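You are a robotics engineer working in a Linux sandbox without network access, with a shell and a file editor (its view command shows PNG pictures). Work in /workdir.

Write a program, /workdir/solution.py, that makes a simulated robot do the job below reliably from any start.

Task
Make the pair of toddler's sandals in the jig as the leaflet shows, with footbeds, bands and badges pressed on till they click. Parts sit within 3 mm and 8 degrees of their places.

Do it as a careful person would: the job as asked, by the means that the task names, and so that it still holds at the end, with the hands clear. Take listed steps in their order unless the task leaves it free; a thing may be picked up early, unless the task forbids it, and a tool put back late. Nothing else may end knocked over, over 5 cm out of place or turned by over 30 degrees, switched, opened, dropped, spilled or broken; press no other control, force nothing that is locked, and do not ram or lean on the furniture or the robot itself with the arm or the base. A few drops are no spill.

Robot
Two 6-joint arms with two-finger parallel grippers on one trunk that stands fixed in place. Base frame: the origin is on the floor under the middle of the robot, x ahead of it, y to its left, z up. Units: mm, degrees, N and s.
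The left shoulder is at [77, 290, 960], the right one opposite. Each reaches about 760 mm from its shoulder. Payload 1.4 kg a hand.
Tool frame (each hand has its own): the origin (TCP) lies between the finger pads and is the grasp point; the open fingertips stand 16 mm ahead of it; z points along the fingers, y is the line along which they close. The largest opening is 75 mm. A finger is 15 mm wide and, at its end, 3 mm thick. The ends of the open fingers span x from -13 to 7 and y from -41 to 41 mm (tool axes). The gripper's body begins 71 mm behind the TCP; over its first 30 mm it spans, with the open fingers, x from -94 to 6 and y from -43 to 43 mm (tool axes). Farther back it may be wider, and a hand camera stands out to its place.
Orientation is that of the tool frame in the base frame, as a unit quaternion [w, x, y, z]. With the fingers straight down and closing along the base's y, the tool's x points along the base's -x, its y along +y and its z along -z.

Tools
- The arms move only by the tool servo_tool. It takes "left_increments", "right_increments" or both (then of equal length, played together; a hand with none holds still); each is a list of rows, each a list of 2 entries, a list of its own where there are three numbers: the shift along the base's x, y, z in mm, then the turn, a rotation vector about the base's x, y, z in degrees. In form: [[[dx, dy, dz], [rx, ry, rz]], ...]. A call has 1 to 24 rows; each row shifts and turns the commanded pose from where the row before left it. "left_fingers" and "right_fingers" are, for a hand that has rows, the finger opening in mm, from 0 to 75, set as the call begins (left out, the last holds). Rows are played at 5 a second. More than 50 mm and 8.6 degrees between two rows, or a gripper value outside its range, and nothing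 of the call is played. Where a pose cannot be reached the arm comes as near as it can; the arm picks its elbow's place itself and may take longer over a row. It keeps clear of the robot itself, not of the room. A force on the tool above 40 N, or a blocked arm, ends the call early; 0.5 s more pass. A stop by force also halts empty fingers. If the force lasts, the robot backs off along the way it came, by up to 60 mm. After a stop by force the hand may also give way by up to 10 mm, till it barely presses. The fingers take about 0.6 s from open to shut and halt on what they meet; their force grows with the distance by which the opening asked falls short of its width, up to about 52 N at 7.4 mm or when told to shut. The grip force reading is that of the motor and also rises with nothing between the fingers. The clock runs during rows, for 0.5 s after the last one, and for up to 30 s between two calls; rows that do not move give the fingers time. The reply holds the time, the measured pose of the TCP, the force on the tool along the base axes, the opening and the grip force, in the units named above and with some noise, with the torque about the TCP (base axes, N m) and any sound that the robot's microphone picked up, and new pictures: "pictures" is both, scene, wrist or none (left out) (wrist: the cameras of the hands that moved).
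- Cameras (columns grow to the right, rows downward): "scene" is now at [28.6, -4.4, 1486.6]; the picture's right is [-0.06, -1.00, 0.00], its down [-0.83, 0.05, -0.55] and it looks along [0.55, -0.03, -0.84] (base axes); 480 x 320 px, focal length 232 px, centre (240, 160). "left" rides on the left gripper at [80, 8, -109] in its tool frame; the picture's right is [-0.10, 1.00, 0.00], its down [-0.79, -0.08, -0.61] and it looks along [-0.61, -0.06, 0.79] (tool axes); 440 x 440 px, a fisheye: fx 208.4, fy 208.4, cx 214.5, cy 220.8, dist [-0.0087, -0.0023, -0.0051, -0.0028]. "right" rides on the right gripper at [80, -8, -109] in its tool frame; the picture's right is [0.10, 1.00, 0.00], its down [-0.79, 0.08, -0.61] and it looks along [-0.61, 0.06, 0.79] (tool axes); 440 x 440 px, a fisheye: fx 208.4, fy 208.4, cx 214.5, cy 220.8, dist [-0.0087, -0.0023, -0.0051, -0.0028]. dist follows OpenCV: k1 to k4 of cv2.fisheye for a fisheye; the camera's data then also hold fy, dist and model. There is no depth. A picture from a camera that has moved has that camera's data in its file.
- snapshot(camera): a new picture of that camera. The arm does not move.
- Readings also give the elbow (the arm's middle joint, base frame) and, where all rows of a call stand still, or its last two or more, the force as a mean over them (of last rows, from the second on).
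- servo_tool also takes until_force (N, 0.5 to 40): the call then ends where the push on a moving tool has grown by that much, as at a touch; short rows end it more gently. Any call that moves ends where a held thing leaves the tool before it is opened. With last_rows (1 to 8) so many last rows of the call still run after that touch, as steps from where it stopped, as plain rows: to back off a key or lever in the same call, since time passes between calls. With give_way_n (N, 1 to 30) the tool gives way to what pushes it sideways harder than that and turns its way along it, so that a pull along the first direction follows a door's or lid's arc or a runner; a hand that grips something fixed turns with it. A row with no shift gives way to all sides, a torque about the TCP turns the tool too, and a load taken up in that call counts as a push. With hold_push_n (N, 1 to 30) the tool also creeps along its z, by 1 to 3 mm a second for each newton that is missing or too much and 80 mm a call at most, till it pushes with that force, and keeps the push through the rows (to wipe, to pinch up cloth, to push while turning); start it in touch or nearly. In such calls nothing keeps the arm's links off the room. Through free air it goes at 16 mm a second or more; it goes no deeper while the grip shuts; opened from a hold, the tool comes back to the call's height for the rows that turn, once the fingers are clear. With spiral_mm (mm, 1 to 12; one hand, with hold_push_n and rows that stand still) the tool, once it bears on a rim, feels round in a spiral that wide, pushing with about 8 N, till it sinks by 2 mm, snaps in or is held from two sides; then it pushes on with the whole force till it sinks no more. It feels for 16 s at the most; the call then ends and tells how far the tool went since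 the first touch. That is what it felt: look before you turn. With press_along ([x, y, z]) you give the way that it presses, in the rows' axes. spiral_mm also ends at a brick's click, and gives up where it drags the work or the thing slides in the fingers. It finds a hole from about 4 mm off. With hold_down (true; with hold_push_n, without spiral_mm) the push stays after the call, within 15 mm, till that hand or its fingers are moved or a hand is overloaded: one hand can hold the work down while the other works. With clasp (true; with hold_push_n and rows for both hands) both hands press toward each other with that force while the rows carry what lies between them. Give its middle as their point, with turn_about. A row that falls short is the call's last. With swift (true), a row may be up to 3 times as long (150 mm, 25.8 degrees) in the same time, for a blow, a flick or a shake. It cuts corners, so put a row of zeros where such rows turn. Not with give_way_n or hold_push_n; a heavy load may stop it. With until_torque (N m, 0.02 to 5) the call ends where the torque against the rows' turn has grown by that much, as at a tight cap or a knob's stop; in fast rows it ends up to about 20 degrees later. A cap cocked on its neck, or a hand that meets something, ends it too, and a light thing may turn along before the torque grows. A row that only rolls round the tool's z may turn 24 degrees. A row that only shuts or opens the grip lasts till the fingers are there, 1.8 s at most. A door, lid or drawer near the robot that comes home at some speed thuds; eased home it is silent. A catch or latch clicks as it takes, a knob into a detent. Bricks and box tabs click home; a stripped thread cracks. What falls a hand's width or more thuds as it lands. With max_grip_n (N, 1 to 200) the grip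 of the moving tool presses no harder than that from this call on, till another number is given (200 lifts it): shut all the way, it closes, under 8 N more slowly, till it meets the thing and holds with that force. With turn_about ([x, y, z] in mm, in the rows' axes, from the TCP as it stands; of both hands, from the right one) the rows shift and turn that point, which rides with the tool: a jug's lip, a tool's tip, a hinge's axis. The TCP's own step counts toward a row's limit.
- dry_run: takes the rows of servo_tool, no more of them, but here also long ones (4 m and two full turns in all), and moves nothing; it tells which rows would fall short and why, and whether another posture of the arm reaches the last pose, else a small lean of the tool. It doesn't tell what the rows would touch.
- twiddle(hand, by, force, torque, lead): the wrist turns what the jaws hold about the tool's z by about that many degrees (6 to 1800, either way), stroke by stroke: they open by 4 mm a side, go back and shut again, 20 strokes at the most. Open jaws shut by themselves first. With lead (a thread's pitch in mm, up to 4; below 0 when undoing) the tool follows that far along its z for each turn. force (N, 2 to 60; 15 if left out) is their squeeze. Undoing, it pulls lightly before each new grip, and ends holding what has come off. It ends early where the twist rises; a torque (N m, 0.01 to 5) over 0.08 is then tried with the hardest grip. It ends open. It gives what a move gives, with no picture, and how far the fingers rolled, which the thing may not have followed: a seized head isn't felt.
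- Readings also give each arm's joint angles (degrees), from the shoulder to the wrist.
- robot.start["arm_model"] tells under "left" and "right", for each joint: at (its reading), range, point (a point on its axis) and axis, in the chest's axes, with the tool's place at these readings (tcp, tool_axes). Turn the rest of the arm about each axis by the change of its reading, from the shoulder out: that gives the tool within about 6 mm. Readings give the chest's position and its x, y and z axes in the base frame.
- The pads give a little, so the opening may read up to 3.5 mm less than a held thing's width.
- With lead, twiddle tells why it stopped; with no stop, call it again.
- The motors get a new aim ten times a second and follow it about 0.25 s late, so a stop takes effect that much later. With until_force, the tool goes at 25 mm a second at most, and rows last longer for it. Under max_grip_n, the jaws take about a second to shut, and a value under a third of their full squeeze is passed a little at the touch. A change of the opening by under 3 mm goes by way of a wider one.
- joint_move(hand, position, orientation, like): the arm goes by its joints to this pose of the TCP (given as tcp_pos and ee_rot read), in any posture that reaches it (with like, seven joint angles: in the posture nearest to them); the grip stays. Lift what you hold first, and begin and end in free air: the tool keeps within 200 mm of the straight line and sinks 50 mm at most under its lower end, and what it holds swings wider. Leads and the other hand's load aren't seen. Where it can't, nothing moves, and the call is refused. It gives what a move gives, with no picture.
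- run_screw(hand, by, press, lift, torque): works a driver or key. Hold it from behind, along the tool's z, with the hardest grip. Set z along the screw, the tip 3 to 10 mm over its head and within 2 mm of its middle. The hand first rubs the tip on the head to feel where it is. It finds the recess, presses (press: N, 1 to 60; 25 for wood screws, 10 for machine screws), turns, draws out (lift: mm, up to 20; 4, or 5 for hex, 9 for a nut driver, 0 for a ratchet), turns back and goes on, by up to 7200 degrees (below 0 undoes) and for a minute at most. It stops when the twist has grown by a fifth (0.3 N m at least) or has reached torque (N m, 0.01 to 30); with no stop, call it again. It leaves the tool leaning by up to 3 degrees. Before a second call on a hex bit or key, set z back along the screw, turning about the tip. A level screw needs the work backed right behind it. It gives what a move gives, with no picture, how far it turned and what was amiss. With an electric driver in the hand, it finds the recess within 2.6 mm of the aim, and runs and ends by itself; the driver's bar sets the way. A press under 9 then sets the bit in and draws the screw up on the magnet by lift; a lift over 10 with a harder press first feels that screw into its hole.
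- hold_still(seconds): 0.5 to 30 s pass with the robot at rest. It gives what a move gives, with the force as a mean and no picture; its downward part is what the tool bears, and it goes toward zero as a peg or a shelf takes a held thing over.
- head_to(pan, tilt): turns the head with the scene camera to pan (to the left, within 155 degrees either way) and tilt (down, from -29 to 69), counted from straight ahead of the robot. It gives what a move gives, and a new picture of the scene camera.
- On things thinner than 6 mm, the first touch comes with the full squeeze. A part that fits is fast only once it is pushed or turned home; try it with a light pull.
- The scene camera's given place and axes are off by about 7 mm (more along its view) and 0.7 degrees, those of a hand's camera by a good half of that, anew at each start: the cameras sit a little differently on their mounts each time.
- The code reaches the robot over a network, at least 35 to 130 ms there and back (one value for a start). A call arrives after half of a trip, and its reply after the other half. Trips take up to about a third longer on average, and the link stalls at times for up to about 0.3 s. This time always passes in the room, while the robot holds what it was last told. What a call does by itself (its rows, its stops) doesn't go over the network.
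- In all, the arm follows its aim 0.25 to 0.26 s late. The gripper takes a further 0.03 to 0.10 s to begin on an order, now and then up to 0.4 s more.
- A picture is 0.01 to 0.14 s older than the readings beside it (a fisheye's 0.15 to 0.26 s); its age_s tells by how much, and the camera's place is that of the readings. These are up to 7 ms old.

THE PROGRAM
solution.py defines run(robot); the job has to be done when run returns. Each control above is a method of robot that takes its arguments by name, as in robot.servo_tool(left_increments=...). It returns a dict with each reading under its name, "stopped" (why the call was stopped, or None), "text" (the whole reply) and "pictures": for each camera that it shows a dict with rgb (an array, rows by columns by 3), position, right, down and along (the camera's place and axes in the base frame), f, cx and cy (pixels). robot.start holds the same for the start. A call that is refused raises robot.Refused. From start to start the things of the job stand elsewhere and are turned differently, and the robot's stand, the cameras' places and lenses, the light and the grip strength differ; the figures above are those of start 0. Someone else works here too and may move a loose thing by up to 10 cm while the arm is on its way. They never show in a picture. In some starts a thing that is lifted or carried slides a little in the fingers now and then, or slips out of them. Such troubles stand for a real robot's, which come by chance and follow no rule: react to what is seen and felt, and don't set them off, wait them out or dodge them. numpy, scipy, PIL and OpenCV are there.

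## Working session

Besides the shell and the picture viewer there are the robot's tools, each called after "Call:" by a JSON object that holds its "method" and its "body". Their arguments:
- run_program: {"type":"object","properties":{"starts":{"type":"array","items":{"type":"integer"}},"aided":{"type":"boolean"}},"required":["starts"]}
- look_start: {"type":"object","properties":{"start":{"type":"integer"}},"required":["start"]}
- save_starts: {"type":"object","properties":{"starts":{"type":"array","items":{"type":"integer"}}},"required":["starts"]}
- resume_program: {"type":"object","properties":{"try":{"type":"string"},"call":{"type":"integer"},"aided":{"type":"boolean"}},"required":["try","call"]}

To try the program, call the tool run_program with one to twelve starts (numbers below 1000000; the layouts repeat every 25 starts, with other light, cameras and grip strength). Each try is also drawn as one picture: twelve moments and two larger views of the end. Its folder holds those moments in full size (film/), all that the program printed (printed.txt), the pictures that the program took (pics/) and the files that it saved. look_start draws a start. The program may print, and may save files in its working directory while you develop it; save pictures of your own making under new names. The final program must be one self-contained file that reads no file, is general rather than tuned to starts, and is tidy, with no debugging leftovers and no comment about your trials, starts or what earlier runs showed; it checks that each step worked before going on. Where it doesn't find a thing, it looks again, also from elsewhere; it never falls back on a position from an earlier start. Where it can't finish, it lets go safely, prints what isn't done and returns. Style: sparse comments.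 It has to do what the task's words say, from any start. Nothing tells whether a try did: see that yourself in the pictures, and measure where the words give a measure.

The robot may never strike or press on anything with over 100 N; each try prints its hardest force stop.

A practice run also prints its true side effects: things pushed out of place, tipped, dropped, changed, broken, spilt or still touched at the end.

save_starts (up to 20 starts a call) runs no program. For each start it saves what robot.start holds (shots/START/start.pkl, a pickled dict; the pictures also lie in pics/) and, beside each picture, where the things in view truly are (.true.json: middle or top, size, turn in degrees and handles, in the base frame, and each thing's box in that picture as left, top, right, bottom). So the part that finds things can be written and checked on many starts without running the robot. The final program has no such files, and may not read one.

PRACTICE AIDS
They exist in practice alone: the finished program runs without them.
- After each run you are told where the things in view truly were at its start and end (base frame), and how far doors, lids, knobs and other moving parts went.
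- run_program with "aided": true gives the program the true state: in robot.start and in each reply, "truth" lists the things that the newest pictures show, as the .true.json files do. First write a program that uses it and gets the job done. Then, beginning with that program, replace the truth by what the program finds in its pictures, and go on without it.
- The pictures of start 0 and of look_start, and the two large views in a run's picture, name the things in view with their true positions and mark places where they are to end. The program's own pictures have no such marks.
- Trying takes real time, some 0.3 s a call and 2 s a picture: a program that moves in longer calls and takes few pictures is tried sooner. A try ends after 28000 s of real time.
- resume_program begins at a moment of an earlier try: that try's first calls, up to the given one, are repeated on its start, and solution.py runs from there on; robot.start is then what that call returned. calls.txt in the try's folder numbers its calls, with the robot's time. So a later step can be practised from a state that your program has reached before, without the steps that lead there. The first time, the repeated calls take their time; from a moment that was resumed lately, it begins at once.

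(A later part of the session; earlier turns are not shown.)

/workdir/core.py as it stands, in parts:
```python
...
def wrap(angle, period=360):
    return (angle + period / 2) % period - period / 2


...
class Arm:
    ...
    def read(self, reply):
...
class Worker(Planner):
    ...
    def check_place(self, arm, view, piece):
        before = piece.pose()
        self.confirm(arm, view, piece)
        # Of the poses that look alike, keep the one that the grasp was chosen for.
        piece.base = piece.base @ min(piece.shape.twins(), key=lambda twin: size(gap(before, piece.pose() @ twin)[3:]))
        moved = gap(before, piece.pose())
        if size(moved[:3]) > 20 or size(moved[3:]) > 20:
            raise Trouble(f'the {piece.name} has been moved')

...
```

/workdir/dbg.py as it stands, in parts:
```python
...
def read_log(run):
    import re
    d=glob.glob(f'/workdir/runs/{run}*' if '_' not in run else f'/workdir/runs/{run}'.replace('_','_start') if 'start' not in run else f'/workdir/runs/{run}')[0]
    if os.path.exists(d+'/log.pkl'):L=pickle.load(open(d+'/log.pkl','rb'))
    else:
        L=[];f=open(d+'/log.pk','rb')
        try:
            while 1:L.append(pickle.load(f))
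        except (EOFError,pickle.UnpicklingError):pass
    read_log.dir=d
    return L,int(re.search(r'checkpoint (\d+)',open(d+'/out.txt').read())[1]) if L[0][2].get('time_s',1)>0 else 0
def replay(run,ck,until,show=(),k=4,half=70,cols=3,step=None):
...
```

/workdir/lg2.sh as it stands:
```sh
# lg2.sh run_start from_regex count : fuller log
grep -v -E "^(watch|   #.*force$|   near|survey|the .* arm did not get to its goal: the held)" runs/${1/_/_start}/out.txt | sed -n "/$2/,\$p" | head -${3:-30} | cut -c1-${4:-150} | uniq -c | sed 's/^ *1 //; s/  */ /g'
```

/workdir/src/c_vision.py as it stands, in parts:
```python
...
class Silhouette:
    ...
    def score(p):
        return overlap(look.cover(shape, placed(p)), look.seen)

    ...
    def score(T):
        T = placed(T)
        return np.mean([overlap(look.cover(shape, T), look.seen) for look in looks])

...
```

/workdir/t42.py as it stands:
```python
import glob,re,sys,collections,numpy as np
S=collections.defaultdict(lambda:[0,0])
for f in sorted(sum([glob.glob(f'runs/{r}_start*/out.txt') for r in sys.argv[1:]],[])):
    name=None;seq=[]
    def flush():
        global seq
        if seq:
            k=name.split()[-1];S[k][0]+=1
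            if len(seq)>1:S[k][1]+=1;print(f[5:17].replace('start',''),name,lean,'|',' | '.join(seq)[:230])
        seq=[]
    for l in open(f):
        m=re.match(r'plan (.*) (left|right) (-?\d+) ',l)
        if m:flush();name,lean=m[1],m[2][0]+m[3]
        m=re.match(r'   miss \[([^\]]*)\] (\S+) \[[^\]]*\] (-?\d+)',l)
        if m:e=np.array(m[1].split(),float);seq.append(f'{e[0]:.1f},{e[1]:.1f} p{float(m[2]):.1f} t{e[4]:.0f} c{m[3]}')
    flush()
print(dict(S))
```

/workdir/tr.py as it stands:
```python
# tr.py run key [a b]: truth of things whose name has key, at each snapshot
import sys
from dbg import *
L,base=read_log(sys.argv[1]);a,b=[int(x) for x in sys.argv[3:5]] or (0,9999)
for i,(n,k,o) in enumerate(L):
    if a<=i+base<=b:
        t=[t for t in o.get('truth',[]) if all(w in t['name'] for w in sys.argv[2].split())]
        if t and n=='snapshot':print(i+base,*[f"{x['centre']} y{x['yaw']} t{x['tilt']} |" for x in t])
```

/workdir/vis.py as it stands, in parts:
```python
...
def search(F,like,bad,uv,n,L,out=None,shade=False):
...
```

Call:
{"method": "run_program", "body": {"starts": [225,227,228,229,230,231,233,234,235,244,245,247], "aided": true}}

```text
start 225: the program ran to its end; ended at 1037 s after 592 calls; force stops 0; side effects: none; picture: runs/030_start225/film.png
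truly, at the start (base frame, mm): left sandal sole middle [569.0, 181.0, 752.0], turned 168.0 degrees; heel cushion middle [512.0, 305.0, 748.0], turned 174.0 degrees; squeaker middle [522.0, 436.0, 748.0], turned 86.0 degrees; light module middle [494.0, 354.0, 748.0], turned 108.0 degrees; right sandal sole middle [646.0, -227.0, 752.0], turned -88.0 degrees; heel cushion middle [618.0, -489.0, 748.0], turned 21.0 degrees; squeaker middle [480.0, -554.0, 748.0], turned -153.0 degrees; light module middle [494.0, -264.0, 748.0], turned -105.0 degrees; left sandal footbed middle [772.0, 322.0, 747.0], turned 175.0 degrees; orange low sandal band middle [415.0, 266.0, 763.0], turned -148.0 degrees; teal high sandal band middle [404.0, 137.0, 769.0], turned 52.0 degrees; yellow star badge middle [415.0, -81.0, 759.0], turned -90.0 degrees; right sandal footbed middle [639.0, -360.0, 747.0], turned -117.0 degrees; teal low sandal band middle [476.0, -439.0, 763.0], turned 18.0 degrees; orange high sandal band middle [405.0, -235.0, 769.0], turned 75.0 degrees; purple flower badge middle [415.0, -20.0, 759.0], turned -90.0 degrees
truly, at the end (base frame, mm): left sandal sole middle [592.0, 11.0, 764.0], turned -90.0 degrees; right sandal sole middle [592.0, -112.0, 764.0], turned -90.0 degrees; left sandal footbed middle [592.0, 11.0, 777.0], turned -90.0 degrees; orange low sandal band middle [627.0, 11.0, 796.0], turned -89.0 degrees; teal high sandal band middle [583.0, 11.0, 802.0], turned 90.0 degrees; yellow star badge middle [583.0, 10.0, 832.0], turned -92.0 degrees; right sandal footbed middle [592.0, -112.0, 777.0], turned -91.0 degrees; teal low sandal band middle [626.0, -112.0, 796.0], turned 89.0 degrees; orange high sandal band middle [582.0, -112.0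, 802.0], turned 89.0 degrees; purple flower badge middle [582.0, -112.0, 832.0], turned -91.0 degrees; sealer handle middle [430.0, -600.0, 751.0], turned -90.0 degrees; timer module middle [427.0, -700.0, 757.0], turned -90.0 degrees; clamp strip middle [590.0, -577.0, 753.0], turned 0.0 degrees

start 227: the program ran to its end; ended at 787 s after 421 calls; force stops 0; side effects: none; picture: runs/030_start227/film.png
truly, at the start (base frame, mm): left sandal sole middle [468.0, 232.0, 752.0], turned -85.0 degrees; heel cushion middle [548.0, 502.0, 748.0], turned -72.0 degrees; squeaker middle [260.0, 288.0, 748.0], turned -100.0 degrees; light module middle [433.0, 500.0, 748.0], turned -66.0 degrees; right sandal sole middle [502.0, -167.0, 752.0], turned 64.0 degrees; heel cushion middle [248.0, -322.0, 748.0], turned 178.0 degrees; squeaker middle [265.0, -123.0, 748.0], turned 127.0 degrees; light module middle [288.0, -74.0, 748.0], turned -94.0 degrees; left sandal footbed middle [443.0, 390.0, 747.0], turned -106.0 degrees; orange low sandal band middle [315.0, 497.0, 763.0], turned -176.0 degrees; teal high sandal band middle [244.0, 342.0, 769.0], turned -11.0 degrees; yellow star badge middle [265.0, 19.0, 759.0], turned -90.0 degrees; right sandal footbed middle [527.0, -328.0, 747.0], turned 113.0 degrees; teal low sandal band middle [282.0, 205.0, 763.0], turned 15.0 degrees; orange high sandal band middle [267.0, -387.0, 769.0], turned -153.0 degrees; purple flower badge middle [265.0, 80.0, 759.0], turned -90.0 degrees
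truly, at the end (base frame, mm): left sandal sole middle [442.0, 112.0, 764.0], turned -90.0 degrees; right sandal sole middle [442.0, -12.0, 764.0], turned -90.0 degrees; left sandal footbed middle [442.0, 112.0, 777.0], turned -90.0 degrees; orange low sandal band middle [477.0, 112.0, 796.0], turned 90.0 degrees; teal high sandal band middle [433.0, 112.0, 802.0], turned -90.0 degrees; yellow star badge middle [433.0, 111.0, 832.0], turned -91.0 degrees; right sandal footbed middle [442.0, -12.0, 777.0], turned -90.0 degrees; teal low sandal band middle [476.0, -12.0, 796.0], turned 90.0 degrees; orange high sandal band middle [432.0, -12.0, 802.0], turned -90.0 degrees; purple flower badge middle [432.0, -12.0, 832.0], turned -88.0 degrees; sealer handle middle [280.0, -500.0, 751.0], turned -90.0 degrees; timer module middle [277.0, -600.0, 757.0], turned -90.0 degrees; clamp strip middle [440.0, -525.0, 753.0], turned 0.0 degrees; clamp strip middle [440.0, -477.0, 753.0], turned 0.0 degrees; glass cloth cover middle [440.0, -595.0, 749.0], turned 0.0 degrees; spare sealer arm middle [250.0, -862.0, 776.0], turned -90.0 degrees

start 228: the program ran to its end; ended at 749 s after 425 calls; force stops 0; side effects: none; picture: runs/030_start228/film.png
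truly, at the start (base frame, mm): left sandal sole middle [493.0, 107.0, 752.0], turned 91.0 degrees; heel cushion middle [654.0, 280.0, 748.0], turned 176.0 degrees; squeaker middle [509.0, 358.0, 748.0], turned -180.0 degrees; light module middle [373.0, 282.0, 748.0], turned -67.0 degrees; right sandal sole middle [500.0, -294.0, 752.0], turned -83.0 degrees; heel cushion middle [283.0, -420.0, 748.0], turned 2.0 degrees; squeaker middle [356.0, -370.0, 748.0], turned -104.0 degrees; light module middle [350.0, -444.0, 748.0], turned -102.0 degrees; left sandal footbed middle [509.0, 225.0, 747.0], turned -96.0 degrees; orange low sandal band middle [295.0, 234.0, 763.0], turned -46.0 degrees; teal high sandal band middle [295.0, 368.0, 769.0], turned -20.0 degrees; yellow star badge middle [265.0, -131.0, 759.0], turned -90.0 degrees; right sandal footbed middle [522.0, -439.0, 747.0], turned -117.0 degrees; teal low sandal band middle [327.0, -285.0, 763.0], turned 139.0 degrees; orange high sandal band middle [238.0, -225.0, 769.0], turned -72.0 degrees; purple flower badge middle [265.0, -70.0, 759.0], turned -90.0 degrees
truly, at the end (base frame, mm): left sandal sole middle [442.0, -39.0, 764.0], turned -90.0 degrees; right sandal sole middle [442.0, -162.0, 764.0], turned -90.0 degrees; left sandal footbed middle [442.0, -38.0, 777.0], turned -90.0 degrees; orange low sandal band middle [476.0, -38.0, 796.0], turned -90.0 degrees; teal high sandal band middle [432.0, -39.0, 802.0], turned -90.0 degrees; right sandal footbed middle [442.0, -162.0, 777.0], turned -90.0 degrees; teal low sandal band middle [476.0, -162.0, 796.0], turned 90.0 degrees; orange high sandal band middle [432.0, -162.0, 802.0], turned -90.0 degrees; purple flower badge middle [432.0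, -162.0, 832.0], turned -90.0 degrees; sealer handle middle [280.0, -650.0, 751.0], turned -90.0 degrees; timer module middle [277.0, -750.0, 757.0], turned -90.0 degrees; clamp strip middle [440.0, -627.0, 753.0], turned 0.0 degrees; clamp strip middle [440.0, -675.0, 753.0], turned 0.0 degrees; glass cloth cover middle [440.0, -745.0, 749.0], turned 0.0 degrees

start 229: the program ran to its end; ended at 799 s after 440 calls; force stops 0; side effects: none; picture: runs/030_start229/film.png
truly, at the start (base frame, mm): left sandal sole middle [496.0, 248.0, 752.0], turned -89.0 degrees; heel cushion middle [488.0, 502.0, 748.0], turned 16.0 degrees; squeaker middle [438.0, 518.0, 748.0], turned -66.0 degrees; light module middle [604.0, 354.0, 748.0], turned 117.0 degrees; right sandal sole middle [421.0, -128.0, 752.0], turned -95.0 degrees; heel cushion middle [585.0, -405.0, 748.0], turned -98.0 degrees; squeaker middle [624.0, -341.0, 748.0], turned -93.0 degrees; light module middle [339.0, -208.0, 748.0], turned 179.0 degrees; left sandal footbed middle [484.0, 373.0, 747.0], turned -92.0 degrees; orange low sandal band middle [338.0, 287.0, 763.0], turned 158.0 degrees; teal high sandal band middle [305.0, 419.0, 769.0], turned -136.0 degrees; yellow star badge middle [315.0, 19.0, 759.0], turned -90.0 degrees; right sandal footbed middle [508.0, -241.0, 747.0], turned -93.0 degrees; teal low sandal band middle [329.0, -349.0, 763.0], turned 6.0 degrees; orange high sandal band middle [509.0, -409.0, 769.0], turned -47.0 degrees; purple flower badge middle [315.0, 80.0, 759.0], turned -90.0 degrees
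truly, at the end (base frame, mm): left sandal sole middle [492.0, 112.0, 764.0], turned -91.0 degrees; right sandal sole middle [492.0, -12.0, 764.0], turned -90.0 degrees; left sandal footbed middle [492.0, 112.0, 777.0], turned -90.0 degrees; orange low sandal band middle [526.0, 112.0, 796.0], turned 90.0 degrees; teal high sandal band middle [482.0, 112.0, 802.0], turned -90.0 degrees; yellow star badge middle [482.0, 111.0, 832.0], turned -89.0 degrees; right sandal footbed middle [492.0, -12.0, 777.0], turned -90.0 degrees; teal low sandal band middle [526.0, -12.0, 796.0], turned 90.0 degrees; orange high sandal band middle [482.0, -12.0, 802.0], turned -90.0 degrees; purple flower badge middle [482.0, -12.0, 832.0], turned -90.0 degrees; sealer handle middle [330.0, -500.0, 751.0], turned -90.0 degrees; timer module middle [327.0, -600.0, 757.0], turned -90.0 degrees; clamp strip middle [490.0, -525.0, 753.0], turned 0.0 degrees; clamp strip middle [490.0, -477.0, 753.0], turned 0.0 degrees; glass cloth cover middle [490.0, -595.0, 749.0], turned 0.0 degrees; spare sealer arm middle [300.0, -862.0, 776.0], turned -90.0 degrees

start 230: the program ran to its end; ended at 830 s after 439 calls; force stops 0; side effects: none; picture: runs/030_start230/film.png
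truly, at the start (base frame, mm): left sandal sole middle [735.0, 394.0, 752.0], turned 88.0 degrees; heel cushion middle [486.0, 383.0, 748.0], turned -8.0 degrees; squeaker middle [391.0, 233.0, 748.0], turned -13.0 degrees; light module middle [374.0, 401.0, 748.0], turned 103.0 degrees; right sandal sole middle [534.0, -195.0, 752.0], turned -87.0 degrees; heel cushion middle [364.0, -323.0, 748.0], turned 77.0 degrees; squeaker middle [368.0, -427.0, 748.0], turned -30.0 degrees; light module middle [336.0, -227.0, 748.0], turned -26.0 degrees; left sandal footbed middle [574.0, 271.0, 747.0], turned 96.0 degrees; orange low sandal band middle [376.0, 155.0, 763.0], turned 137.0 degrees; teal high sandal band middle [494.0, 160.0, 769.0], turned 115.0 degrees; yellow star badge middle [365.0, -31.0, 759.0], turned -90.0 degrees; right sandal footbed middle [600.0, -325.0, 747.0], turned -88.0 degrees; teal low sandal band middle [423.0, -445.0, 763.0], turned 110.0 degrees; orange high sandal band middle [573.0, -439.0, 769.0], turned -139.0 degrees; purple flower badge middle [365.0, 30.0, 759.0], turned -90.0 degrees
truly, at the end (base frame, mm): left sandal sole middle [541.0, 61.0, 764.0], turned -90.0 degrees; right sandal sole middle [541.0, -61.0, 764.0], turned -90.0 degrees; left sandal footbed middle [541.0, 61.0, 777.0], turned -90.0 degrees; orange low sandal band middle [576.0, 61.0, 796.0], turned 90.0 degrees; teal high sandal band middle [532.0, 61.0, 802.0], turned 90.0 degrees; yellow star badge middle [532.0, 60.0, 832.0], turned -91.0 degrees; right sandal footbed middle [541.0, -61.0, 777.0], turned -90.0 degrees; teal low sandal band middle [576.0, -61.0, 796.0], turned 90.0 degrees; orange high sandal band middle [532.0, -61.0, 802.0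], turned -89.0 degrees; purple flower badge middle [532.0, -61.0, 832.0], turned -88.0 degrees; sealer handle middle [380.0, -550.0, 751.0], turned -90.0 degrees; timer module middle [377.0, -650.0, 757.0], turned -90.0 degrees; clamp strip middle [540.0, -527.0, 753.0], turned 0.0 degrees; clamp strip middle [540.0, -575.0, 753.0], turned 0.0 degrees; glass cloth cover middle [540.0, -645.0, 749.0], turned 0.0 degrees

start 231: the program ran to its end; ended at 786 s after 457 calls; force stops 0; side effects: none; picture: runs/030_start231/film.png
truly, at the start (base frame, mm): left sandal sole middle [559.0, 166.0, 752.0], turned -81.0 degrees; heel cushion middle [476.0, 296.0, 748.0], turned 12.0 degrees; squeaker middle [420.0, 361.0, 748.0], turned 44.0 degrees; light module middle [342.0, 392.0, 748.0], turned 52.0 degrees; right sandal sole middle [534.0, -437.0, 752.0], turned 78.0 degrees; heel cushion middle [613.0, -265.0, 748.0], turned -127.0 degrees; squeaker middle [493.0, -520.0, 748.0], turned 170.0 degrees; light module middle [380.0, -322.0, 748.0], turned 100.0 degrees; left sandal footbed middle [640.0, 301.0, 747.0], turned -77.0 degrees; orange low sandal band middle [345.0, 126.0, 763.0], turned 147.0 degrees; teal high sandal band middle [367.0, 205.0, 769.0], turned 53.0 degrees; yellow star badge middle [315.0, -81.0, 759.0], turned -90.0 degrees; right sandal footbed middle [495.0, -267.0, 747.0], turned -147.0 degrees; teal low sandal band middle [297.0, -407.0, 763.0], turned 100.0 degrees; orange high sandal band middle [307.0, -296.0, 769.0], turned 39.0 degrees; purple flower badge middle [315.0, -20.0, 759.0], turned -90.0 degrees
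truly, at the end (base frame, mm): left sandal sole middle [491.0, 12.0, 764.0], turned -90.0 degrees; right sandal sole middle [491.0, -112.0, 764.0], turned -90.0 degrees; left sandal footbed middle [491.0, 12.0, 777.0], turned -90.0 degrees; orange low sandal band middle [525.0, 12.0, 796.0], turned 90.0 degrees; teal high sandal band middle [481.0, 12.0, 802.0], turned 90.0 degrees; yellow star badge middle [481.0, 11.0, 832.0], turned -90.0 degrees; right sandal footbed middle [491.0, -112.0, 777.0], turned -90.0 degrees; teal low sandal band middle [526.0, -112.0, 796.0], turned 89.0 degrees; orange high sandal band middle [482.0, -112.0, 802.0], turned 90.0 degrees; purple flower badge middle [482.0, -112.0, 832.0], turned -90.0 degrees; sealer handle middle [330.0, -600.0, 751.0], turned -90.0 degrees; timer module middle [327.0, -700.0, 757.0], turned -90.0 degrees; clamp strip middle [490.0, -577.0, 753.0], turned 0.0 degrees; clamp strip middle [490.0, -625.0, 753.0], turned 0.0 degrees; glass cloth cover middle [490.0, -695.0, 749.0], turned 0.0 degrees

start 233: the program ran to its end; ended at 867 s after 492 calls; force stops 0; side effects: none; picture: runs/030_start233/film.png
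truly, at the start (base frame, mm): left sandal sole middle [532.0, 149.0, 752.0], turned -93.0 degrees; heel cushion middle [679.0, 67.0, 748.0], turned 138.0 degrees; squeaker middle [431.0, 276.0, 748.0], turned 59.0 degrees; light module middle [352.0, 311.0, 748.0], turned -22.0 degrees; right sandal sole middle [512.0, -229.0, 752.0], turned -89.0 degrees; heel cushion middle [387.0, -217.0, 748.0], turned 144.0 degrees; squeaker middle [341.0, -447.0, 748.0], turned -29.0 degrees; light module middle [508.0, -419.0, 748.0], turned 44.0 degrees; left sandal footbed middle [616.0, 279.0, 747.0], turned -115.0 degrees; orange low sandal band middle [392.0, 132.0, 763.0], turned -172.0 degrees; teal high sandal band middle [653.0, 409.0, 769.0], turned 66.0 degrees; yellow star badge middle [365.0, -81.0, 759.0], turned -90.0 degrees; right sandal footbed middle [569.0, -334.0, 747.0], turned 85.0 degrees; teal low sandal band middle [664.0, -512.0, 763.0], turned -178.0 degrees; orange high sandal band middle [409.0, -375.0, 769.0], turned -132.0 degrees; purple flower badge middle [365.0, -20.0, 759.0], turned -90.0 degrees
truly, at the end (base frame, mm): left sandal sole middle [542.0, 12.0, 764.0], turned -91.0 degrees; right sandal sole middle [541.0, -112.0, 764.0], turned -90.0 degrees; left sandal footbed middle [542.0, 12.0, 777.0], turned -90.0 degrees; orange low sandal band middle [576.0, 12.0, 796.0], turned 90.0 degrees; teal high sandal band middle [532.0, 12.0, 802.0], turned -91.0 degrees; right sandal footbed middle [541.0, -112.0, 777.0], turned -90.0 degrees; teal low sandal band middle [576.0, -112.0, 796.0], turned -89.0 degrees; orange high sandal band middle [532.0, -112.0, 802.0], turned -89.0 degrees; purple flower badge middle [532.0,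 -112.0, 832.0], turned -90.0 degrees; sealer handle middle [380.0, -600.0, 751.0], turned -90.0 degrees; timer module middle [377.0, -700.0, 757.0], turned -90.0 degrees; clamp strip middle [540.0, -577.0, 753.0], turned 0.0 degrees; clamp strip middle [540.0, -625.0, 753.0], turned 0.0 degrees

start 234: the program ran to its end; ended at 852 s after 475 calls; force stops 0; side effects: none; picture: runs/030_start234/film.png
truly, at the start (base frame, mm): left sandal sole middle [415.0, 137.0, 752.0], turned -94.0 degrees; heel cushion middle [246.0, 144.0, 748.0], turned 59.0 degrees; squeaker middle [297.0, -3.0, 748.0], turned 83.0 degrees; light module middle [285.0, 200.0, 748.0], turned 70.0 degrees; right sandal sole middle [415.0, -311.0, 752.0], turned 96.0 degrees; heel cushion middle [518.0, -520.0, 748.0], turned 138.0 degrees; squeaker middle [299.0, -248.0, 748.0], turned -153.0 degrees; light module middle [264.0, -197.0, 748.0], turned 156.0 degrees; left sandal footbed middle [620.0, 258.0, 747.0], turned -178.0 degrees; orange low sandal band middle [338.0, 324.0, 763.0], turned 104.0 degrees; teal high sandal band middle [419.0, 326.0, 769.0], turned 57.0 degrees; yellow star badge middle [265.0, -131.0, 759.0], turned -90.0 degrees; right sandal footbed middle [548.0, -438.0, 747.0], turned -93.0 degrees; teal low sandal band middle [241.0, -308.0, 763.0], turned 91.0 degrees; orange high sandal band middle [275.0, -432.0, 769.0], turned 138.0 degrees; purple flower badge middle [265.0, -70.0, 759.0], turned -90.0 degrees
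truly, at the end (base frame, mm): left sandal sole middle [442.0, -38.0, 764.0], turned -90.0 degrees; right sandal sole middle [441.0, -162.0, 764.0], turned -90.0 degrees; left sandal footbed middle [442.0, -38.0, 777.0], turned -90.0 degrees; orange low sandal band middle [477.0, -38.0, 796.0], turned 90.0 degrees; teal high sandal band middle [433.0, -39.0, 802.0], turned 91.0 degrees; right sandal footbed middle [441.0, -162.0, 777.0], turned -90.0 degrees; teal low sandal band middle [475.0, -162.0, 796.0], turned -90.0 degrees; orange high sandal band middle [431.0, -162.0, 802.0], turned 90.0 degrees; purple flower badge middle [431.0, -162.0, 832.0], turned -87.0 degrees; sealer handle middle [280.0, -650.0, 751.0], turned -90.0 degrees; clamp strip middle [440.0, -627.0, 753.0], turned 0.0 degrees; timer module middle [277.0, -750.0, 757.0], turned -90.0 degrees; clamp strip middle [440.0, -675.0, 753.0], turned 0.0 degrees; glass cloth cover middle [440.0, -745.0, 749.0], turned 0.0 degrees

start 235: the program ran to its end; ended at 783 s after 437 calls; force stops 0; side effects: none; picture: runs/030_start235/film.png
truly, at the start (base frame, mm): left sandal sole middle [444.0, 189.0, 752.0], turned 128.0 degrees; heel cushion middle [668.0, 391.0, 748.0], turned -151.0 degrees; squeaker middle [238.0, 163.0, 748.0], turned 78.0 degrees; light module middle [479.0, 413.0, 748.0], turned 55.0 degrees; right sandal sole middle [449.0, -226.0, 752.0], turned -105.0 degrees; heel cushion middle [294.0, -436.0, 748.0], turned -88.0 degrees; squeaker middle [255.0, -358.0, 748.0], turned 22.0 degrees; light module middle [310.0, -125.0, 748.0], turned 138.0 degrees; left sandal footbed middle [323.0, 404.0, 747.0], turned -83.0 degrees; orange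 low sandal band middle [311.0, 234.0, 763.0], turned -104.0 degrees; teal high sandal band middle [537.0, 358.0, 769.0], turned -113.0 degrees; yellow star badge middle [265.0, -31.0, 759.0], turned -90.0 degrees; right sandal footbed middle [672.0, -364.0, 747.0], turned -11.0 degrees; teal low sandal band middle [291.0, -260.0, 763.0], turned 135.0 degrees; orange high sandal band middle [372.0, -385.0, 769.0], turned -131.0 degrees; purple flower badge middle [265.0, 30.0, 759.0], turned -90.0 degrees
truly, at the end (base frame, mm): left sandal sole middle [442.0, 61.0, 764.0], turned -90.0 degrees; right sandal sole middle [441.0, -62.0, 764.0], turned -90.0 degrees; left sandal footbed middle [442.0, 61.0, 777.0], turned -90.0 degrees; orange low sandal band middle [476.0, 61.0, 796.0], turned -90.0 degrees; teal high sandal band middle [432.0, 61.0, 802.0], turned -90.0 degrees; yellow star badge middle [432.0, 60.0, 832.0], turned -91.0 degrees; right sandal footbed middle [441.0, -62.0, 777.0], turned -90.0 degrees; teal low sandal band middle [475.0, -62.0, 796.0], turned 90.0 degrees; orange high sandal band middle [431.0, -62.0, 802.0], turned -90.0 degrees; purple flower badge middle [431.0, -62.0, 832.0], turned -89.0 degrees; sealer handle middle [280.0, -550.0, 751.0], turned -90.0 degrees; timer module middle [277.0, -650.0, 757.0], turned -90.0 degrees; clamp strip middle [440.0, -527.0, 753.0], turned 0.0 degrees; clamp strip middle [440.0, -575.0, 753.0], turned 0.0 degrees; glass cloth cover middle [440.0, -645.0, 749.0], turned 0.0 degrees

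start 244: the program ran to its end; ended at 675 s after 377 calls; force stops 0; side effects: none; picture: runs/030_start244/film.png
truly, at the start (base frame, mm): left sandal sole middle [501.0, 125.0, 752.0], turned -90.0 degrees; heel cushion middle [491.0, 412.0, 748.0], turned 148.0 degrees; squeaker middle [322.0, 210.0, 748.0], turned -87.0 degrees; light module middle [296.0, 41.0, 748.0], turned 31.0 degrees; right sandal sole middle [529.0, -240.0, 752.0], turned -94.0 degrees; heel cushion middle [374.0, -373.0, 748.0], turned 102.0 degrees; squeaker middle [400.0, -417.0, 748.0], turned -70.0 degrees; light module middle [353.0, -316.0, 748.0], turned -25.0 degrees; left sandal footbed middle [547.0, 282.0, 747.0], turned -90.0 degrees; orange low sandal band middle [632.0, 184.0, 763.0], turned -100.0 degrees; teal high sandal band middle [308.0, 122.0, 769.0], turned -83.0 degrees; yellow star badge middle [315.0, -81.0, 759.0], turned -90.0 degrees; right sandal footbed middle [557.0, -360.0, 747.0], turned -89.0 degrees; teal low sandal band middle [340.0, -215.0, 763.0], turned 5.0 degrees; orange high sandal band middle [325.0, -432.0, 769.0], turned 32.0 degrees; purple flower badge middle [315.0, -20.0, 759.0], turned -90.0 degrees
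truly, at the end (base frame, mm): left sandal sole middle [491.0, 11.0, 764.0], turned -90.0 degrees; right sandal sole middle [492.0, -111.0, 764.0], turned -90.0 degrees; left sandal footbed middle [491.0, 11.0, 777.0], turned -89.0 degrees; orange low sandal band middle [526.0, 12.0, 796.0], turned -89.0 degrees; teal high sandal band middle [482.0, 11.0, 802.0], turned -89.0 degrees; yellow star badge middle [482.0, 10.0, 832.0], turned -90.0 degrees; right sandal footbed middle [492.0, -111.0, 777.0], turned -90.0 degrees; teal low sandal band middle [526.0, -112.0, 796.0], turned -90.0 degrees; orange high sandal band middle [482.0, -111.0, 802.0], turned 90.0 degrees; purple flower badge middle [482.0, -111.0, 832.0], turned -89.0 degrees; sealer handle middle [330.0, -600.0, 751.0], turned -90.0 degrees; timer module middle [327.0, -700.0, 757.0], turned -90.0 degrees; clamp strip middle [490.0, -577.0, 753.0], turned 0.0 degrees; clamp strip middle [490.0, -625.0, 753.0], turned 0.0 degrees; glass cloth cover middle [490.0, -695.0, 749.0], turned 0.0 degrees

start 245: the program ran to its end; ended at 739 s after 421 calls; force stops 0; side effects: none; picture: runs/030_start245/film.png
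truly, at the start (base frame, mm): left sandal sole middle [582.0, 485.0, 752.0], turned -74.0 degrees; heel cushion middle [513.0, 282.0, 748.0], turned -18.0 degrees; squeaker middle [374.0, 458.0, 748.0], turned 155.0 degrees; light module middle [302.0, 266.0, 748.0], turned -102.0 degrees; right sandal sole middle [555.0, -152.0, 752.0], turned -72.0 degrees; heel cushion middle [330.0, -195.0, 748.0], turned 117.0 degrees; squeaker middle [284.0, -329.0, 748.0], turned -23.0 degrees; light module middle [418.0, -276.0, 748.0], turned 126.0 degrees; left sandal footbed middle [503.0, 361.0, 747.0], turned -90.0 degrees; orange low sandal band middle [294.0, 350.0, 763.0], turned 24.0 degrees; teal high sandal band middle [386.0, 203.0, 769.0], turned -115.0 degrees; yellow star badge middle [315.0, 19.0, 759.0], turned -90.0 degrees; right sandal footbed middle [601.0, -322.0, 747.0], turned 108.0 degrees; teal low sandal band middle [428.0, -382.0, 763.0], turned -100.0 degrees; orange high sandal band middle [281.0, 167.0, 769.0], turned -61.0 degrees; purple flower badge middle [315.0, 80.0, 759.0], turned -90.0 degrees
truly, at the end (base frame, mm): left sandal sole middle [491.0, 112.0, 764.0], turned -90.0 degrees; right sandal sole middle [492.0, -12.0, 764.0], turned -90.0 degrees; left sandal footbed middle [491.0, 112.0, 777.0], turned -89.0 degrees; orange low sandal band middle [526.0, 112.0, 796.0], turned 91.0 degrees; teal high sandal band middle [482.0, 112.0, 802.0], turned -90.0 degrees; yellow star badge middle [482.0, 110.0, 832.0], turned -89.0 degrees; right sandal footbed middle [492.0, -12.0, 777.0], turned -90.0 degrees; teal low sandal band middle [527.0, -12.0, 796.0], turned -90.0 degrees; orange high sandal band middle [483.0, -12.0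, 802.0], turned 91.0 degrees; purple flower badge middle [483.0, -12.0, 832.0], turned -89.0 degrees; sealer handle middle [330.0, -500.0, 751.0], turned -90.0 degrees; timer module middle [327.0, -600.0, 757.0], turned -90.0 degrees; clamp strip middle [490.0, -525.0, 753.0], turned 0.0 degrees; clamp strip middle [490.0, -477.0, 753.0], turned 0.0 degrees; glass cloth cover middle [490.0, -595.0, 749.0], turned 0.0 degrees; spare sealer arm middle [300.0, -862.0, 776.0], turned -90.0 degrees

start 247: the program ran to its end; ended at 810 s after 454 calls; force stops 0; side effects: none; picture: runs/030_start247/film.png
truly, at the start (base frame, mm): left sandal sole middle [577.0, 198.0, 752.0], turned -95.0 degrees; heel cushion middle [350.0, 295.0, 748.0], turned 94.0 degrees; squeaker middle [406.0, 232.0, 748.0], turned -168.0 degrees; light module middle [342.0, 468.0, 748.0], turned -89.0 degrees; right sandal sole middle [602.0, -206.0, 752.0], turned 53.0 degrees; heel cushion middle [428.0, -393.0, 748.0], turned 52.0 degrees; squeaker middle [386.0, -197.0, 748.0], turned -121.0 degrees; light module middle [345.0, -443.0, 748.0], turned 156.0 degrees; left sandal footbed middle [520.0, 353.0, 747.0], turned -89.0 degrees; orange low sandal band middle [352.0, 157.0, 763.0], turned 69.0 degrees; teal high sandal band middle [525.0, 478.0, 769.0], turned -24.0 degrees; yellow star badge middle [365.0, -31.0, 759.0], turned -90.0 degrees; right sandal footbed middle [693.0, -358.0, 747.0], turned -81.0 degrees; teal low sandal band middle [399.0, -288.0, 763.0], turned -5.0 degrees; orange high sandal band middle [575.0, -463.0, 769.0], turned 15.0 degrees; purple flower badge middle [365.0, 30.0, 759.0], turned -90.0 degrees
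truly, at the end (base frame, mm): left sandal sole middle [542.0, 61.0, 764.0], turned -90.0 degrees; right sandal sole middle [541.0, -62.0, 764.0], turned -90.0 degrees; left sandal footbed middle [542.0, 61.0, 777.0], turned -90.0 degrees; orange low sandal band middle [577.0, 62.0, 796.0], turned 90.0 degrees; teal high sandal band middle [533.0, 61.0, 802.0], turned -90.0 degrees; yellow star badge middle [533.0, 60.0, 832.0], turned -91.0 degrees; right sandal footbed middle [541.0, -62.0, 777.0], turned -90.0 degrees; teal low sandal band middle [575.0, -61.0, 796.0], turned -90.0 degrees; orange high sandal band middle [531.0, -62.0, 802.0], turned 91.0 degrees; purple flower badge middle [531.0, -62.0, 832.0], turned -89.0 degrees; sealer handle middle [380.0, -550.0, 751.0], turned -90.0 degrees; timer module middle [377.0, -650.0, 757.0], turned -90.0 degrees; clamp strip middle [540.0, -527.0, 753.0], turned 0.0 degrees; clamp strip middle [540.0, -575.0, 753.0], turned 0.0 degrees; glass cloth cover middle [540.0, -645.0, 749.0], turned 0.0 degrees
```

```bash
cd /workdir; cat > score.py <<'E'
# score.py RUN : last truth of every part in the aided logs, and the troubles printed
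from dbg import *
import re
for d in sorted(glob.glob(f'/workdir/runs/{sys.argv[1]}_start*')):
    L,base=read_log(os.path.basename(d));T0=L[0][2]['truth']
    last={}
    for i,(n,k,o) in enumerate(L):
        for t in o.get('truth',[]):
            z=t['centre'][2];nm=t['name']
            if any(w in nm for w in('squeaker','light module','heel cushion')):
                if 765<z<785:last[nm,round(t['centre'][1]/60)]=(z,t['tilt'],t['yaw'])
            elif 'badge' in nm:last[nm]=(z,t['tilt'],t['yaw'])
    bad=[(k,v) for k,v in last.items() if (abs(v[0]-(831.5 if isinstance(k,str) else 771))>0.6 or v[1]>3 or (isinstance(k,str) and abs(wrap(v[2]+90))>4))]
    txt=open(d+'/out.txt').read().split('\n')
    tr=[l[:70] for l in txt if l.startswith(('the ','GAVE','Trace','STUCK','drag ','pressed','no ','there','that')) or 'pop' in l or 'thud' in l]
    tr=[re.sub(r' \[.*','',l) for l in tr if 'has been moved' not in l]
    print(d[-3:],len(last),bad,'|','; '.join(tr)[:420])
E
OMP_NUM_THREADS=1 python3 score.py 030; python3 t42.py 030 2>&1 | tail -12
```

```text
225 14 [(('light module', 6), (769.0, 0, 108.0)), (('squeaker', 7), (768.0, 1, 86.0)), (('heel cushion', 5), (770.0, 0, 174.0)), (('light module', -4), (770.0, 0, -105.0)), (('squeaker', -9), (769.0, 1, -153.0)), (('heel cushion', -8), (768.0, 0, 21.0))] | drag left sole left; drag left footbed left; drag left footbed left; drag left footbed left; the left arm met something; drag left footbed left; drag left footbed left; the left arm met something; drag left footbed left; drag left footbed left
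227 14 [(('light module', 8), (767.0, 0, -65.0)), (('squeaker', 5), (769.0, 0, -100.0)), (('heel cushion', 8), (767.0, 0, -72.0)), (('light module', -1), (769.0, 0, -94.0)), (('squeaker', -2), (770.0, 0, 127.0)), (('heel cushion', -5), (770.0, 0, 178.0))] | 
228 14 [(('light module', 5), (769.0, 0, -68.0)), (('squeaker', 6), (769.0, 0, -179.0)), (('heel cushion', 5), (770.0, 1, 176.0)), (('light module', -7), (770.0, 0, -102.0)), (('squeaker', -6), (769.0, 0, -104.0))] | 
229 13 [(('light module', 6), (768.0, 0, 115.0)), (('squeaker', 9), (768.0, 1, -65.0)), (('heel cushion', 8), (766.0, 1, 16.0)), (('light module', -3), (767.0, 0, 179.0)), (('squeaker', -6), (766.0, 0, -93.0))] | 
230 14 [(('squeaker', 4), (769.0, 1, -13.0)), (('heel cushion', 6), (768.0, 0, -8.0)), (('light module', -4), (769.0, 0, -25.0)), (('squeaker', -7), (768.0, 0, -30.0)), (('heel cushion', -5), (769.0, 0, 77.0))] | drag left sole left
231 13 [(('light module', 7), (769.0, 0, 54.0)), (('squeaker', 6), (768.0, 0, 44.0)), (('heel cushion', 5), (770.0, 0, 12.0)), (('light module', -5), (770.0, 0, 100.0)), (('heel cushion', -4), (770.0, 0, -127.0))] | the right squeaker is not where it was;    # 446 heard: pop; pressed right flower badge
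233 14 [('yellow star badge', (832.0, 0, -96.0)), (('light module', 5), (769.0, 1, -21.0)), (('squeaker', 5), (770.0, 1, 58.0)), (('heel cushion', 1), (770.0, 1, 107.0)), (('light module', -7), (767.0, 0, 45.0)), (('squeaker', -7), (770.0, 0, -29.0))] | the right arm met something; the right sole slipped out
234 13 [(('light module', 3), (770.0, 0, 70.0)), (('squeaker', 0), (768.0, 0, 82.0)), (('heel cushion', 2), (769.0, 0, 59.0)), (('squeaker', -4), (769.0, 0, -154.0)), (('heel cushion', -9), (768.0, 0, 138.0))] | drag left footbed left; the right arm did not get to its goal: stopped in row 8 (right hand): ; the right footbed slipped out
235 13 [(('squeaker', 3), (770.0, 0, 77.0)), (('light module', -2), (769.0, 0, 137.0)), (('heel cushion', -7), (770.0, 0, -88.0))] | drag right footbed right
244 14 [(('light module', 1), (769.0, 0, 31.0)), (('squeaker', 4), (769.0, 2, -88.0)), (('heel cushion', 7), (769.0, 1, 148.0)), (('light module', -5), (769.0, 0, -25.0)), (('squeaker', -7), (769.0, 1, -70.0)), (('heel cushion', -6), (769.0, 1, 102.0))] | 
245 14 [(('light module', 4), (768.0, 0, -102.0)), (('squeaker', 8), (769.0, 0, 154.0)), (('light module', -5), (770.0, 0, 127.0)), (('squeaker', -5), (768.0, 1, -23.0)), (('heel cushion', -3), (770.0, 0, 117.0))] | 
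247 15 [(('light module', 8), (770.0, 0, -89.0)), (('squeaker', 4), (769.0, 0, -168.0)), (('heel cushion', 5), (770.0, 0, 95.0)), (('light module', -7), (769.0, 0, 156.0)), (('squeaker', -3), (770.0, 1, -121.0)), (('heel cushion', -7), (768.0, 0, 52.0)), (('heel cushion', -2), (770.0, 0, 117.0))] | the right arm did not get to its goal: stopped in row 21 (right hand):; the right heel cushion slipped out; the left high band needs another grasp
030_229 right high band r20 | -0.3,-0.6 p9.8 t-0 c0 | -0.3,-0.1 p9.5 t0 c0 | -3.1,-1.2 p10.0 t0 c0 | 2.4,0.5 p-0.8 t-0 c1
030_231 right heel cushion r20 | -0.3,1.6 p6.4 t-0 c0 | -0.1,-1.1 p0.9 t0 c0
030_231 right footbed r12 | 1.2,0.6 p8.9 t-0 c0 | -1.0,-0.2 p1.1 t-0 c1
030_231 left high band l12 | -0.7,0.1 p10.2 t0 c0 | -1.5,0.5 p10.0 t0 c0 | 1.0,-0.2 p-0.6 t-1 c1
030_233 left footbed l20 | 0.6,-0.2 p7.1 t0 c0 | -0.3,0.8 p1.9 t-0 c1
030_233 right footbed r12 | 1.4,0.6 p9.1 t-0 c0 | 1.3,-0.1 p8.5 t-0 c0 | -0.9,0.1 p0.4 t-0 c1
030_233 left low band r34 | -0.6,-0.7 p10.2 t0 c0 | 0.8,-0.7 p-0.9 t-0 c1
030_234 left high band l20 | -0.4,-0.3 p9.5 t0 c0 | -1.3,1.2 p9.2 t-0 c0 | -0.6,-0.0 p9.2 t-0 c0 | 2.4,0.1 p-1.2 t-0 c1
030_245 right high band l20 | 1.6,-1.2 p9.4 t-1 c0 | 1.4,0.9 p-1.7 t-0 c1
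030_247 left light module l28 | 3.0,0.5 p7.5 t-0 c0 | 0.8,0.2 p1.0 t-0 c0
030_247 right high band r20 | -2.9,-1.3 p8.2 t0 c0 | -0.2,0.1 p-2.6 t-0 c1
{'sole': [24, 1], 'module': [24, 4], 'squeaker': [24, 0], 'cushion': [24, 3], 'footbed': [24, 3], 'band': [48, 9], 'badge': [24, 0]}
```

```bash
cd /workdir; sed -i "s/if 765<z<785:last\[nm,round(t\['centre'\]\[1\]\/60)\]/if 765<z<785 and abs(t['centre'][0]-jx)<90 and abs(abs(t['centre'][1]-jy)-62)<6:last[nm,int(t['centre'][1]>jy)]/; s/^    last={}/    last={};b=[t['centre'] for t in T0 if 'star' in t['name']][0];jx,jy=b[0]+176,b[1]+30.6/" score.py; OMP_NUM_THREADS=1 python3 score.py 030 | cut -c1-90; bash lg2.sh 030_233 "left star badge$" 16; python3 tr.py 030_233 star 440 500; bash lg2.sh 030_231 "right flower badge$" 30
```

```text
225 8 [] | drag left sole left; drag left footbed left; drag left footbed left; drag left 
227 8 [] | 
228 8 [] | 
229 8 [] | 
230 8 [] | drag left sole left
231 8 [] | the right squeaker is not where it was;    # 446 heard: pop; pressed right flow
233 8 [('yellow star badge', (832.0, 0, -96.0))] | the right arm met something; the right 
234 8 [] | drag left footbed left; the right arm did not get to its goal: stopped in row 8
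235 8 [] | drag right footbed right
244 8 [] | 
245 8 [] | 
247 8 [] | the right arm did not get to its goal: stopped in row 21 (right hand):; the rig
== checkpoint 452 left star badge
plan left star badge right 28 20.25 5 False
confirm left star badge 0.83 [382.36 -73.1 758.5 ] tint (np.float64(1.0), np.float32(0.87976354))
touch 2.72
confirm left star badge 0.68 [382.49 -74.51 758.48] tint (np.float64(1.0), np.float32(0.89558136))
grip 19.2 20.25 [-0.86 -1.61 0.21 -0.32 0.76 0.08]
refit left star badge 0.78 None [ 0.05 0.06 0.01 -0.05 -0.33 0.2 ]
refit left star badge 0.72 None [ 0.05 0.06 0.01 -0.05 -0.33 0.2 ]
 miss [ 0.31 0.07 0.34 0.03 0.01 -0.13] 0.35 [-2.4 -2.4 0. ] 1 1.71
refit left star badge 0.86 None [ 0.2 0.01 0.13 0.02 0.01 -0.32]
inspect left star badge 0.86 0.3 [ 0.21 0.01 0.13 0.02 0.01 -0.32]
== checkpoint 469 right flower badge
plan right flower badge right 20 22.0 5 False
confirm right flower badge 0.76 [380.18 -12.65 758.49] tint (np.float64(1.0), np.float32(0.916265))
touch 2.48
confirm right flower badge 0.79 [380.42 -13.6 758.48] tint (np.float64(1.0), np.float32(0.92426))
445 [365.0, -81.0, 759.0] y-90.0 t0 |
452 [365.0, -81.0, 759.0] y-90.0 t0 |
454 [365.0, -81.0, 759.0] y-90.0 t0 |
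458 [365.0, -81.0, 759.0] y-90.0 t0 |
462 [531.0, 12.0, 863.0] y-95.0 t2 |
464 [530.0, 11.0, 844.0] y-95.0 t3 |
469 [532.0, 11.0, 832.0] y-96.0 t0 |
471 [532.0, 11.0, 832.0] y-96.0 t0 |
475 [532.0, 11.0, 832.0] y-96.0 t0 |
== checkpoint 427 right flower badge
plan right flower badge right 12 22.0 5 False
confirm right flower badge 0.85 [323.29 -22.41 758.49] tint (np.float64(1.0), np.float32(0.9143405))
touch 2.1
confirm right flower badge 0.75 [323.7 -22.98 758.49] tint (np.float64(1.0), np.float32(0.9114936))
grip 20.8 22.0 [ 0.98 0.13 0.92 -0.16 -0.04 -0.63]
refit right flower badge 0.68 None [-0.49 -0.04 -0.33 0.11 -0.2 -0.13]
refit right flower badge 0.69 None [-0.49 -0.04 -0.33 0.11 -0.2 -0.13]
 miss [-0.31 -0.75 0.44 -0.04 -0.24 -0.15] 0.49 [-1.9 0. 0.2] 1 0.61
 # 446 heard: pop
refit right flower badge 0.74 None [ 0.23 -0.25 -0.08 0.02 -0.01 0.03]
inspect right flower badge 0.74 0.38 [ 0.24 -0.26 -0.09 0.02 -0. 0.03]
pressed right flower badge [24.18 52.07 56.48 65.47 91.94 2.86] [-0.4 0.3 0.9] 1
refit right flower badge 0.89 None [ 0.22 0.02 0.06 -0.01 0. 0.09]
inspect right flower badge 0.89 0.28 [ 0.25 0.03 0.06 -0.01 0.01 0.09]
== checkpoint 455 end
ended 04:29:57 cpu 83.527482004
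```

```bash
cd /workdir; bash lg2.sh 030_225 "checkpoint.* left footbed$" 62 | grep -v "^resight\|^grip" | cut -c1-130; grep -h "did not get" runs/030_*/out.txt | cut -c1-200
```

```text
== checkpoint 280 left footbed
confirm left footbed 1.0 [775.56 319.08 746.97] tint (np.float64(1.0), np.float32(0.9999756))
drag left footbed left [-99.15 -23.93 0. ] [691.41 312.93 739.97] -125.5 [ -2.04 91.26 32.7 -6.87 101.27 97.3 ]
confirm left footbed 1.0 [776.08 318.77 746.96] tint (np.float64(0.5681818181818182), np.float32(0.98711586))
dragged [ 2.8 0.6 -2. ] 758.97
hunt left footbed 4 False 0.95 0.96 [777.71 318.13 746. ] -97.0 [776.64 318.53 747.03] [-0.02 0.01 1. ]
hunt left footbed 4 True 0.95 0.95 [776.87 318.2 747. ] -94.0 [776.87 318.2 747. ] [0. 0. 1.]
confirm left footbed 0.99 [776.85 318.69 747.01] tint (np.float64(1.0), np.float32(0.999734))
drag left footbed left [-99.02 -24.46 0. ] [692.73 312.1 740.01] -125.2 [ -1.93 92.13 30.85 -5.83 101.67 97.47]
confirm left footbed 1.0 [776.86 318.82 747. ] tint (np.float64(0.6363636363636364), np.float32(0.9962524))
dragged [ 3.6 1.4 -0.6] 755.41
hunt left footbed 3 False 0.97 0.97 [735.26 312.28 746. ] -97.0 [730.48 310.84 749.04] [-0.01 -0.03 1. ]
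hunt left footbed 3 True 0.97 0.97 [734.01 311.62 747. ] -95.5 [734.01 311.62 747. ] [0. 0. 1.]
confirm left footbed 0.96 [734.19 311.9 747.02] tint (np.float64(1.0), np.float32(0.9988892))
drag left footbed left [-101.56 9.47 0. ] [683.15 292.97 740.02] -47.47 [ -1.11 77.14 58.43 -13.87 85.54 -91.42]
confirm left footbed 0.95 [734.18 311.56 747.01] tint (np.float64(0.3409090909090909), np.float32(0.99987435))
the left arm met something
confirm left footbed 0.96 [733.94 312.01 746.99] tint (np.float64(1.0), np.float32(0.99821967))
drag left footbed left [-101.56 9.51 0. ] [682.88 293.1 739.99] -47.49 [-9.99 81.65 48.43 -7.66 78. 83.7 ]
confirm left footbed 0.98 [733.78 311.78 746.99] tint (np.float64(0.9242424242424242), np.float32(0.99393135))
dragged [ 3.1 0.3 -1.2] 755.61
hunt left footbed 2 False 0.95 0.96 [702.16 313.94 746. ] -87.5 [699.23 314.05 747.81] [-0.04 -0.01 1. ]
hunt left footbed 2 True 0.95 0.95 [698.81 313.74 747. ] -84.5 [698.81 313.74 747. ] [0. 0. 1.]
confirm left footbed 0.92 [700.33 314.01 747.02] tint (np.float64(1.0), np.float32(0.9995115))
drag left footbed left [-99. -24.54 0. ] [622.52 275.01 740.02] -68.68 [ -0.54 72.08 53.38 3.04 101.48 10.43]
confirm left footbed 0.91 [700.06 313.76 746.99] tint (np.float64(1.0), np.float32(0.9929614))
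the left arm met something
apart left footbed [(True, np.float64(0.968)), (False, np.float64(0.92))]
confirm left footbed 0.92 [700.13 313.45 747. ] tint (np.float64(1.0), np.float32(0.99984753))
drag left footbed left [-98.96 -24.72 0. ] [622.4 274.32 740. ] -68.57 [ 4.69 73.76 59.57 -3.97 105.66 -76.08]
confirm left footbed 1.0 [700.16 313.6 746.99] tint (np.float64(0.6212121212121212), np.float32(0.9472482))
dragged [ 3. -0.1 0.2] 755.14
hunt left footbed 2 False 0.96 0.97 [646.04 300.14 746. ] -83.0 [643.89 296.86 749.58] [ 0. -0.04 1. ]
hunt left footbed 2 True 0.96 0.96 [645.86 298.51 747. ] -83.0 [645.86 298.51 747. ] [0. 0. 1.]
apart left footbed [(True, np.float64(0.995)), (False, np.float64(0.938))]
confirm left footbed 0.93 [645.49 298.97 746.97] tint (np.float64(1.0), np.float32(0.9999119))
drag left footbed left [-101.92 3.91 0. ] [562.21 283.79 739.97] -64.58 [-0.96 70.2 47.65 26.87 88.88 -0.36]
confirm left footbed 0.97 [645.67 299.06 746.98] tint (np.float64(1.0), np.float32(0.9977721))
dragged [ 2.8 -0.2 -0.9] 750.94
hunt left footbed 3 False 0.95 0.97 [560.23 278.49 746. ] -64.5 [558.08 279.35 748.98] [-0.05 0.01 1. ]
hunt left footbed 3 True 0.96 0.96 [558.44 280.42 747. ] -67.5 [558.44 280.42 747. ] [0. 0. 1.]
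apart left footbed [(True, np.float64(0.971)), (False, np.float64(0.925))]
confirm left footbed 0.99 [559.24 279.23 746.99] tint (np.float64(1.0), np.float32(0.99867713))
plan left footbed left 34 64.5 5 False
confirm left footbed 0.98 [559.4 278.89 746.98] tint (np.float64(1.0), np.float32(0.9942584))
confirm left footbed 0.97 [559.36 278.81 746.98] tint (np.float64(1.0), np.float32(0.9947059))
refit left footbed 0.86 None [-0.17 -0.12 -0.25 -0.49 0.08 -0.04]
refit left footbed 0.89 None [-0.17 -0.12 -0.25 -0.49 0.07 -0.04]
 miss [ 0.26 -0.09 2.33 -0.17 -0.17 -0.16] 2.64 [-2.9 2.6 1.4] 0 -3.9
 # 402 heard: snap
 pushed [-0.18 1.71 -2.26 0.33 -0.17 0.13] -1.93 [-9.3 5. 18.4] 1
refit left footbed 0.96 None [ 0.15 0.45 0.7 -0.05 0.13 -0.33]
inspect left footbed 0.96 1.35 [ 0.15 0.44 0.71 -0.05 0.13 -0.32]
== checkpoint 405 right footbed
plan right footbed right 20 64.5 5 False
confirm right footbed 0.98 [ 630.53 -364.28 746.97] tint (np.float64(1.0), np.float32(0.9944618))
confirm right footbed 0.99 [ 630.77 -363.62 746.97] tint (np.float64(1.0), np.float32(0.9889606))
refit right footbed 0.88 None [-0.58 -0.01 -0.38 -0.25 -0.11 0.01]
refit right footbed 0.92 None [-0.58 -0.01 -0.38 -0.25 -0.11 0.01]
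 miss [-0.04 -1.19 -0.12 0.29 0.09 -0.19] 0.13 [-2.4 -0.5 1.9] 1 -7.1
the right arm did not get to its goal: stopped in row 8 (right hand): the held thing left the tool; the commanded pose is now the measured one
the right arm did not get to its goal: stopped in row 21 (right hand): the held thing left the tool; the commanded pose is now the measured one
```

```bash
cd /workdir; cat > t54.py <<'E'
from dbg import *
import re
R={'star':[],'flower':[]}
for d in sorted(glob.glob('/workdir/runs/02[2-9]_start*')+glob.glob('/workdir/runs/03*_start*')):
    if not os.path.exists(d+'/log.pk'):continue
    txt=open(d+'/out.txt').read()
    if 'star badge\n' not in txt:continue
    L,base=read_log(os.path.basename(d));last={}
    for n,k,o in L:
        for t in o.get('truth',[]):
            if 'badge' in t['name']:last[t['name'].split()[1]]=t
    for k,t in last.items():
        if 830<t['centre'][2]<834:
            m=re.search(r'plan \w+ %s badge (\w+) (\S+).*?grip \S+ \S+ \[(.*?)\]'%k,txt,re.S)
            g=re.search(r'plan \w+ %s badge.*?grip (\S+)'%k,txt,re.S)
            if m:R[k].append((round(wrap(t['yaw']+90)),m[2],g[1],d[-12:-9]+d[-3:],' '.join(m[3].split()[:3])))
for k,v in R.items():
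    print(k,[x[0] for x in v]);print(*[x for x in v if abs(x[0])>=3],sep='\n')
E
OMP_NUM_THREADS=1 python3 t54.py
```

```text
star [-1, -1, -1, -1, 0, 1, 0, 0, 0, 1, -3, 0, -1, 0, -1, -1, 0, 0, 0, -1, -1, -1, 0, 0, 0, 1, 2, 0, -1, 2, -2, -1, -1, 1, -1, 0, -6, 0, -1, 0, 1, -1]
(-3, '40', '18.9', '025150', '2.33 -0.03 0.32')
(-6, '28', '19.2', '030233', '-0.86 -1.61 0.21')
flower [-1, 1, 1, 1, 2, 1, 0, 1, 1, 2, 0, 2, 0, 1, 1, 0, 0, 0, 0, 0, 0, -3, 2, 2, 1, 0, 2, -1, 2, 0, 0, 2, 0, 0, 3, 1, 1, 1, 1]
(-3, '12', '20.4', '027190', '1.05 -0.59 1.35')
(3, '12', '20.5', '030234', '-1.1 -1.3 -0.01')
```

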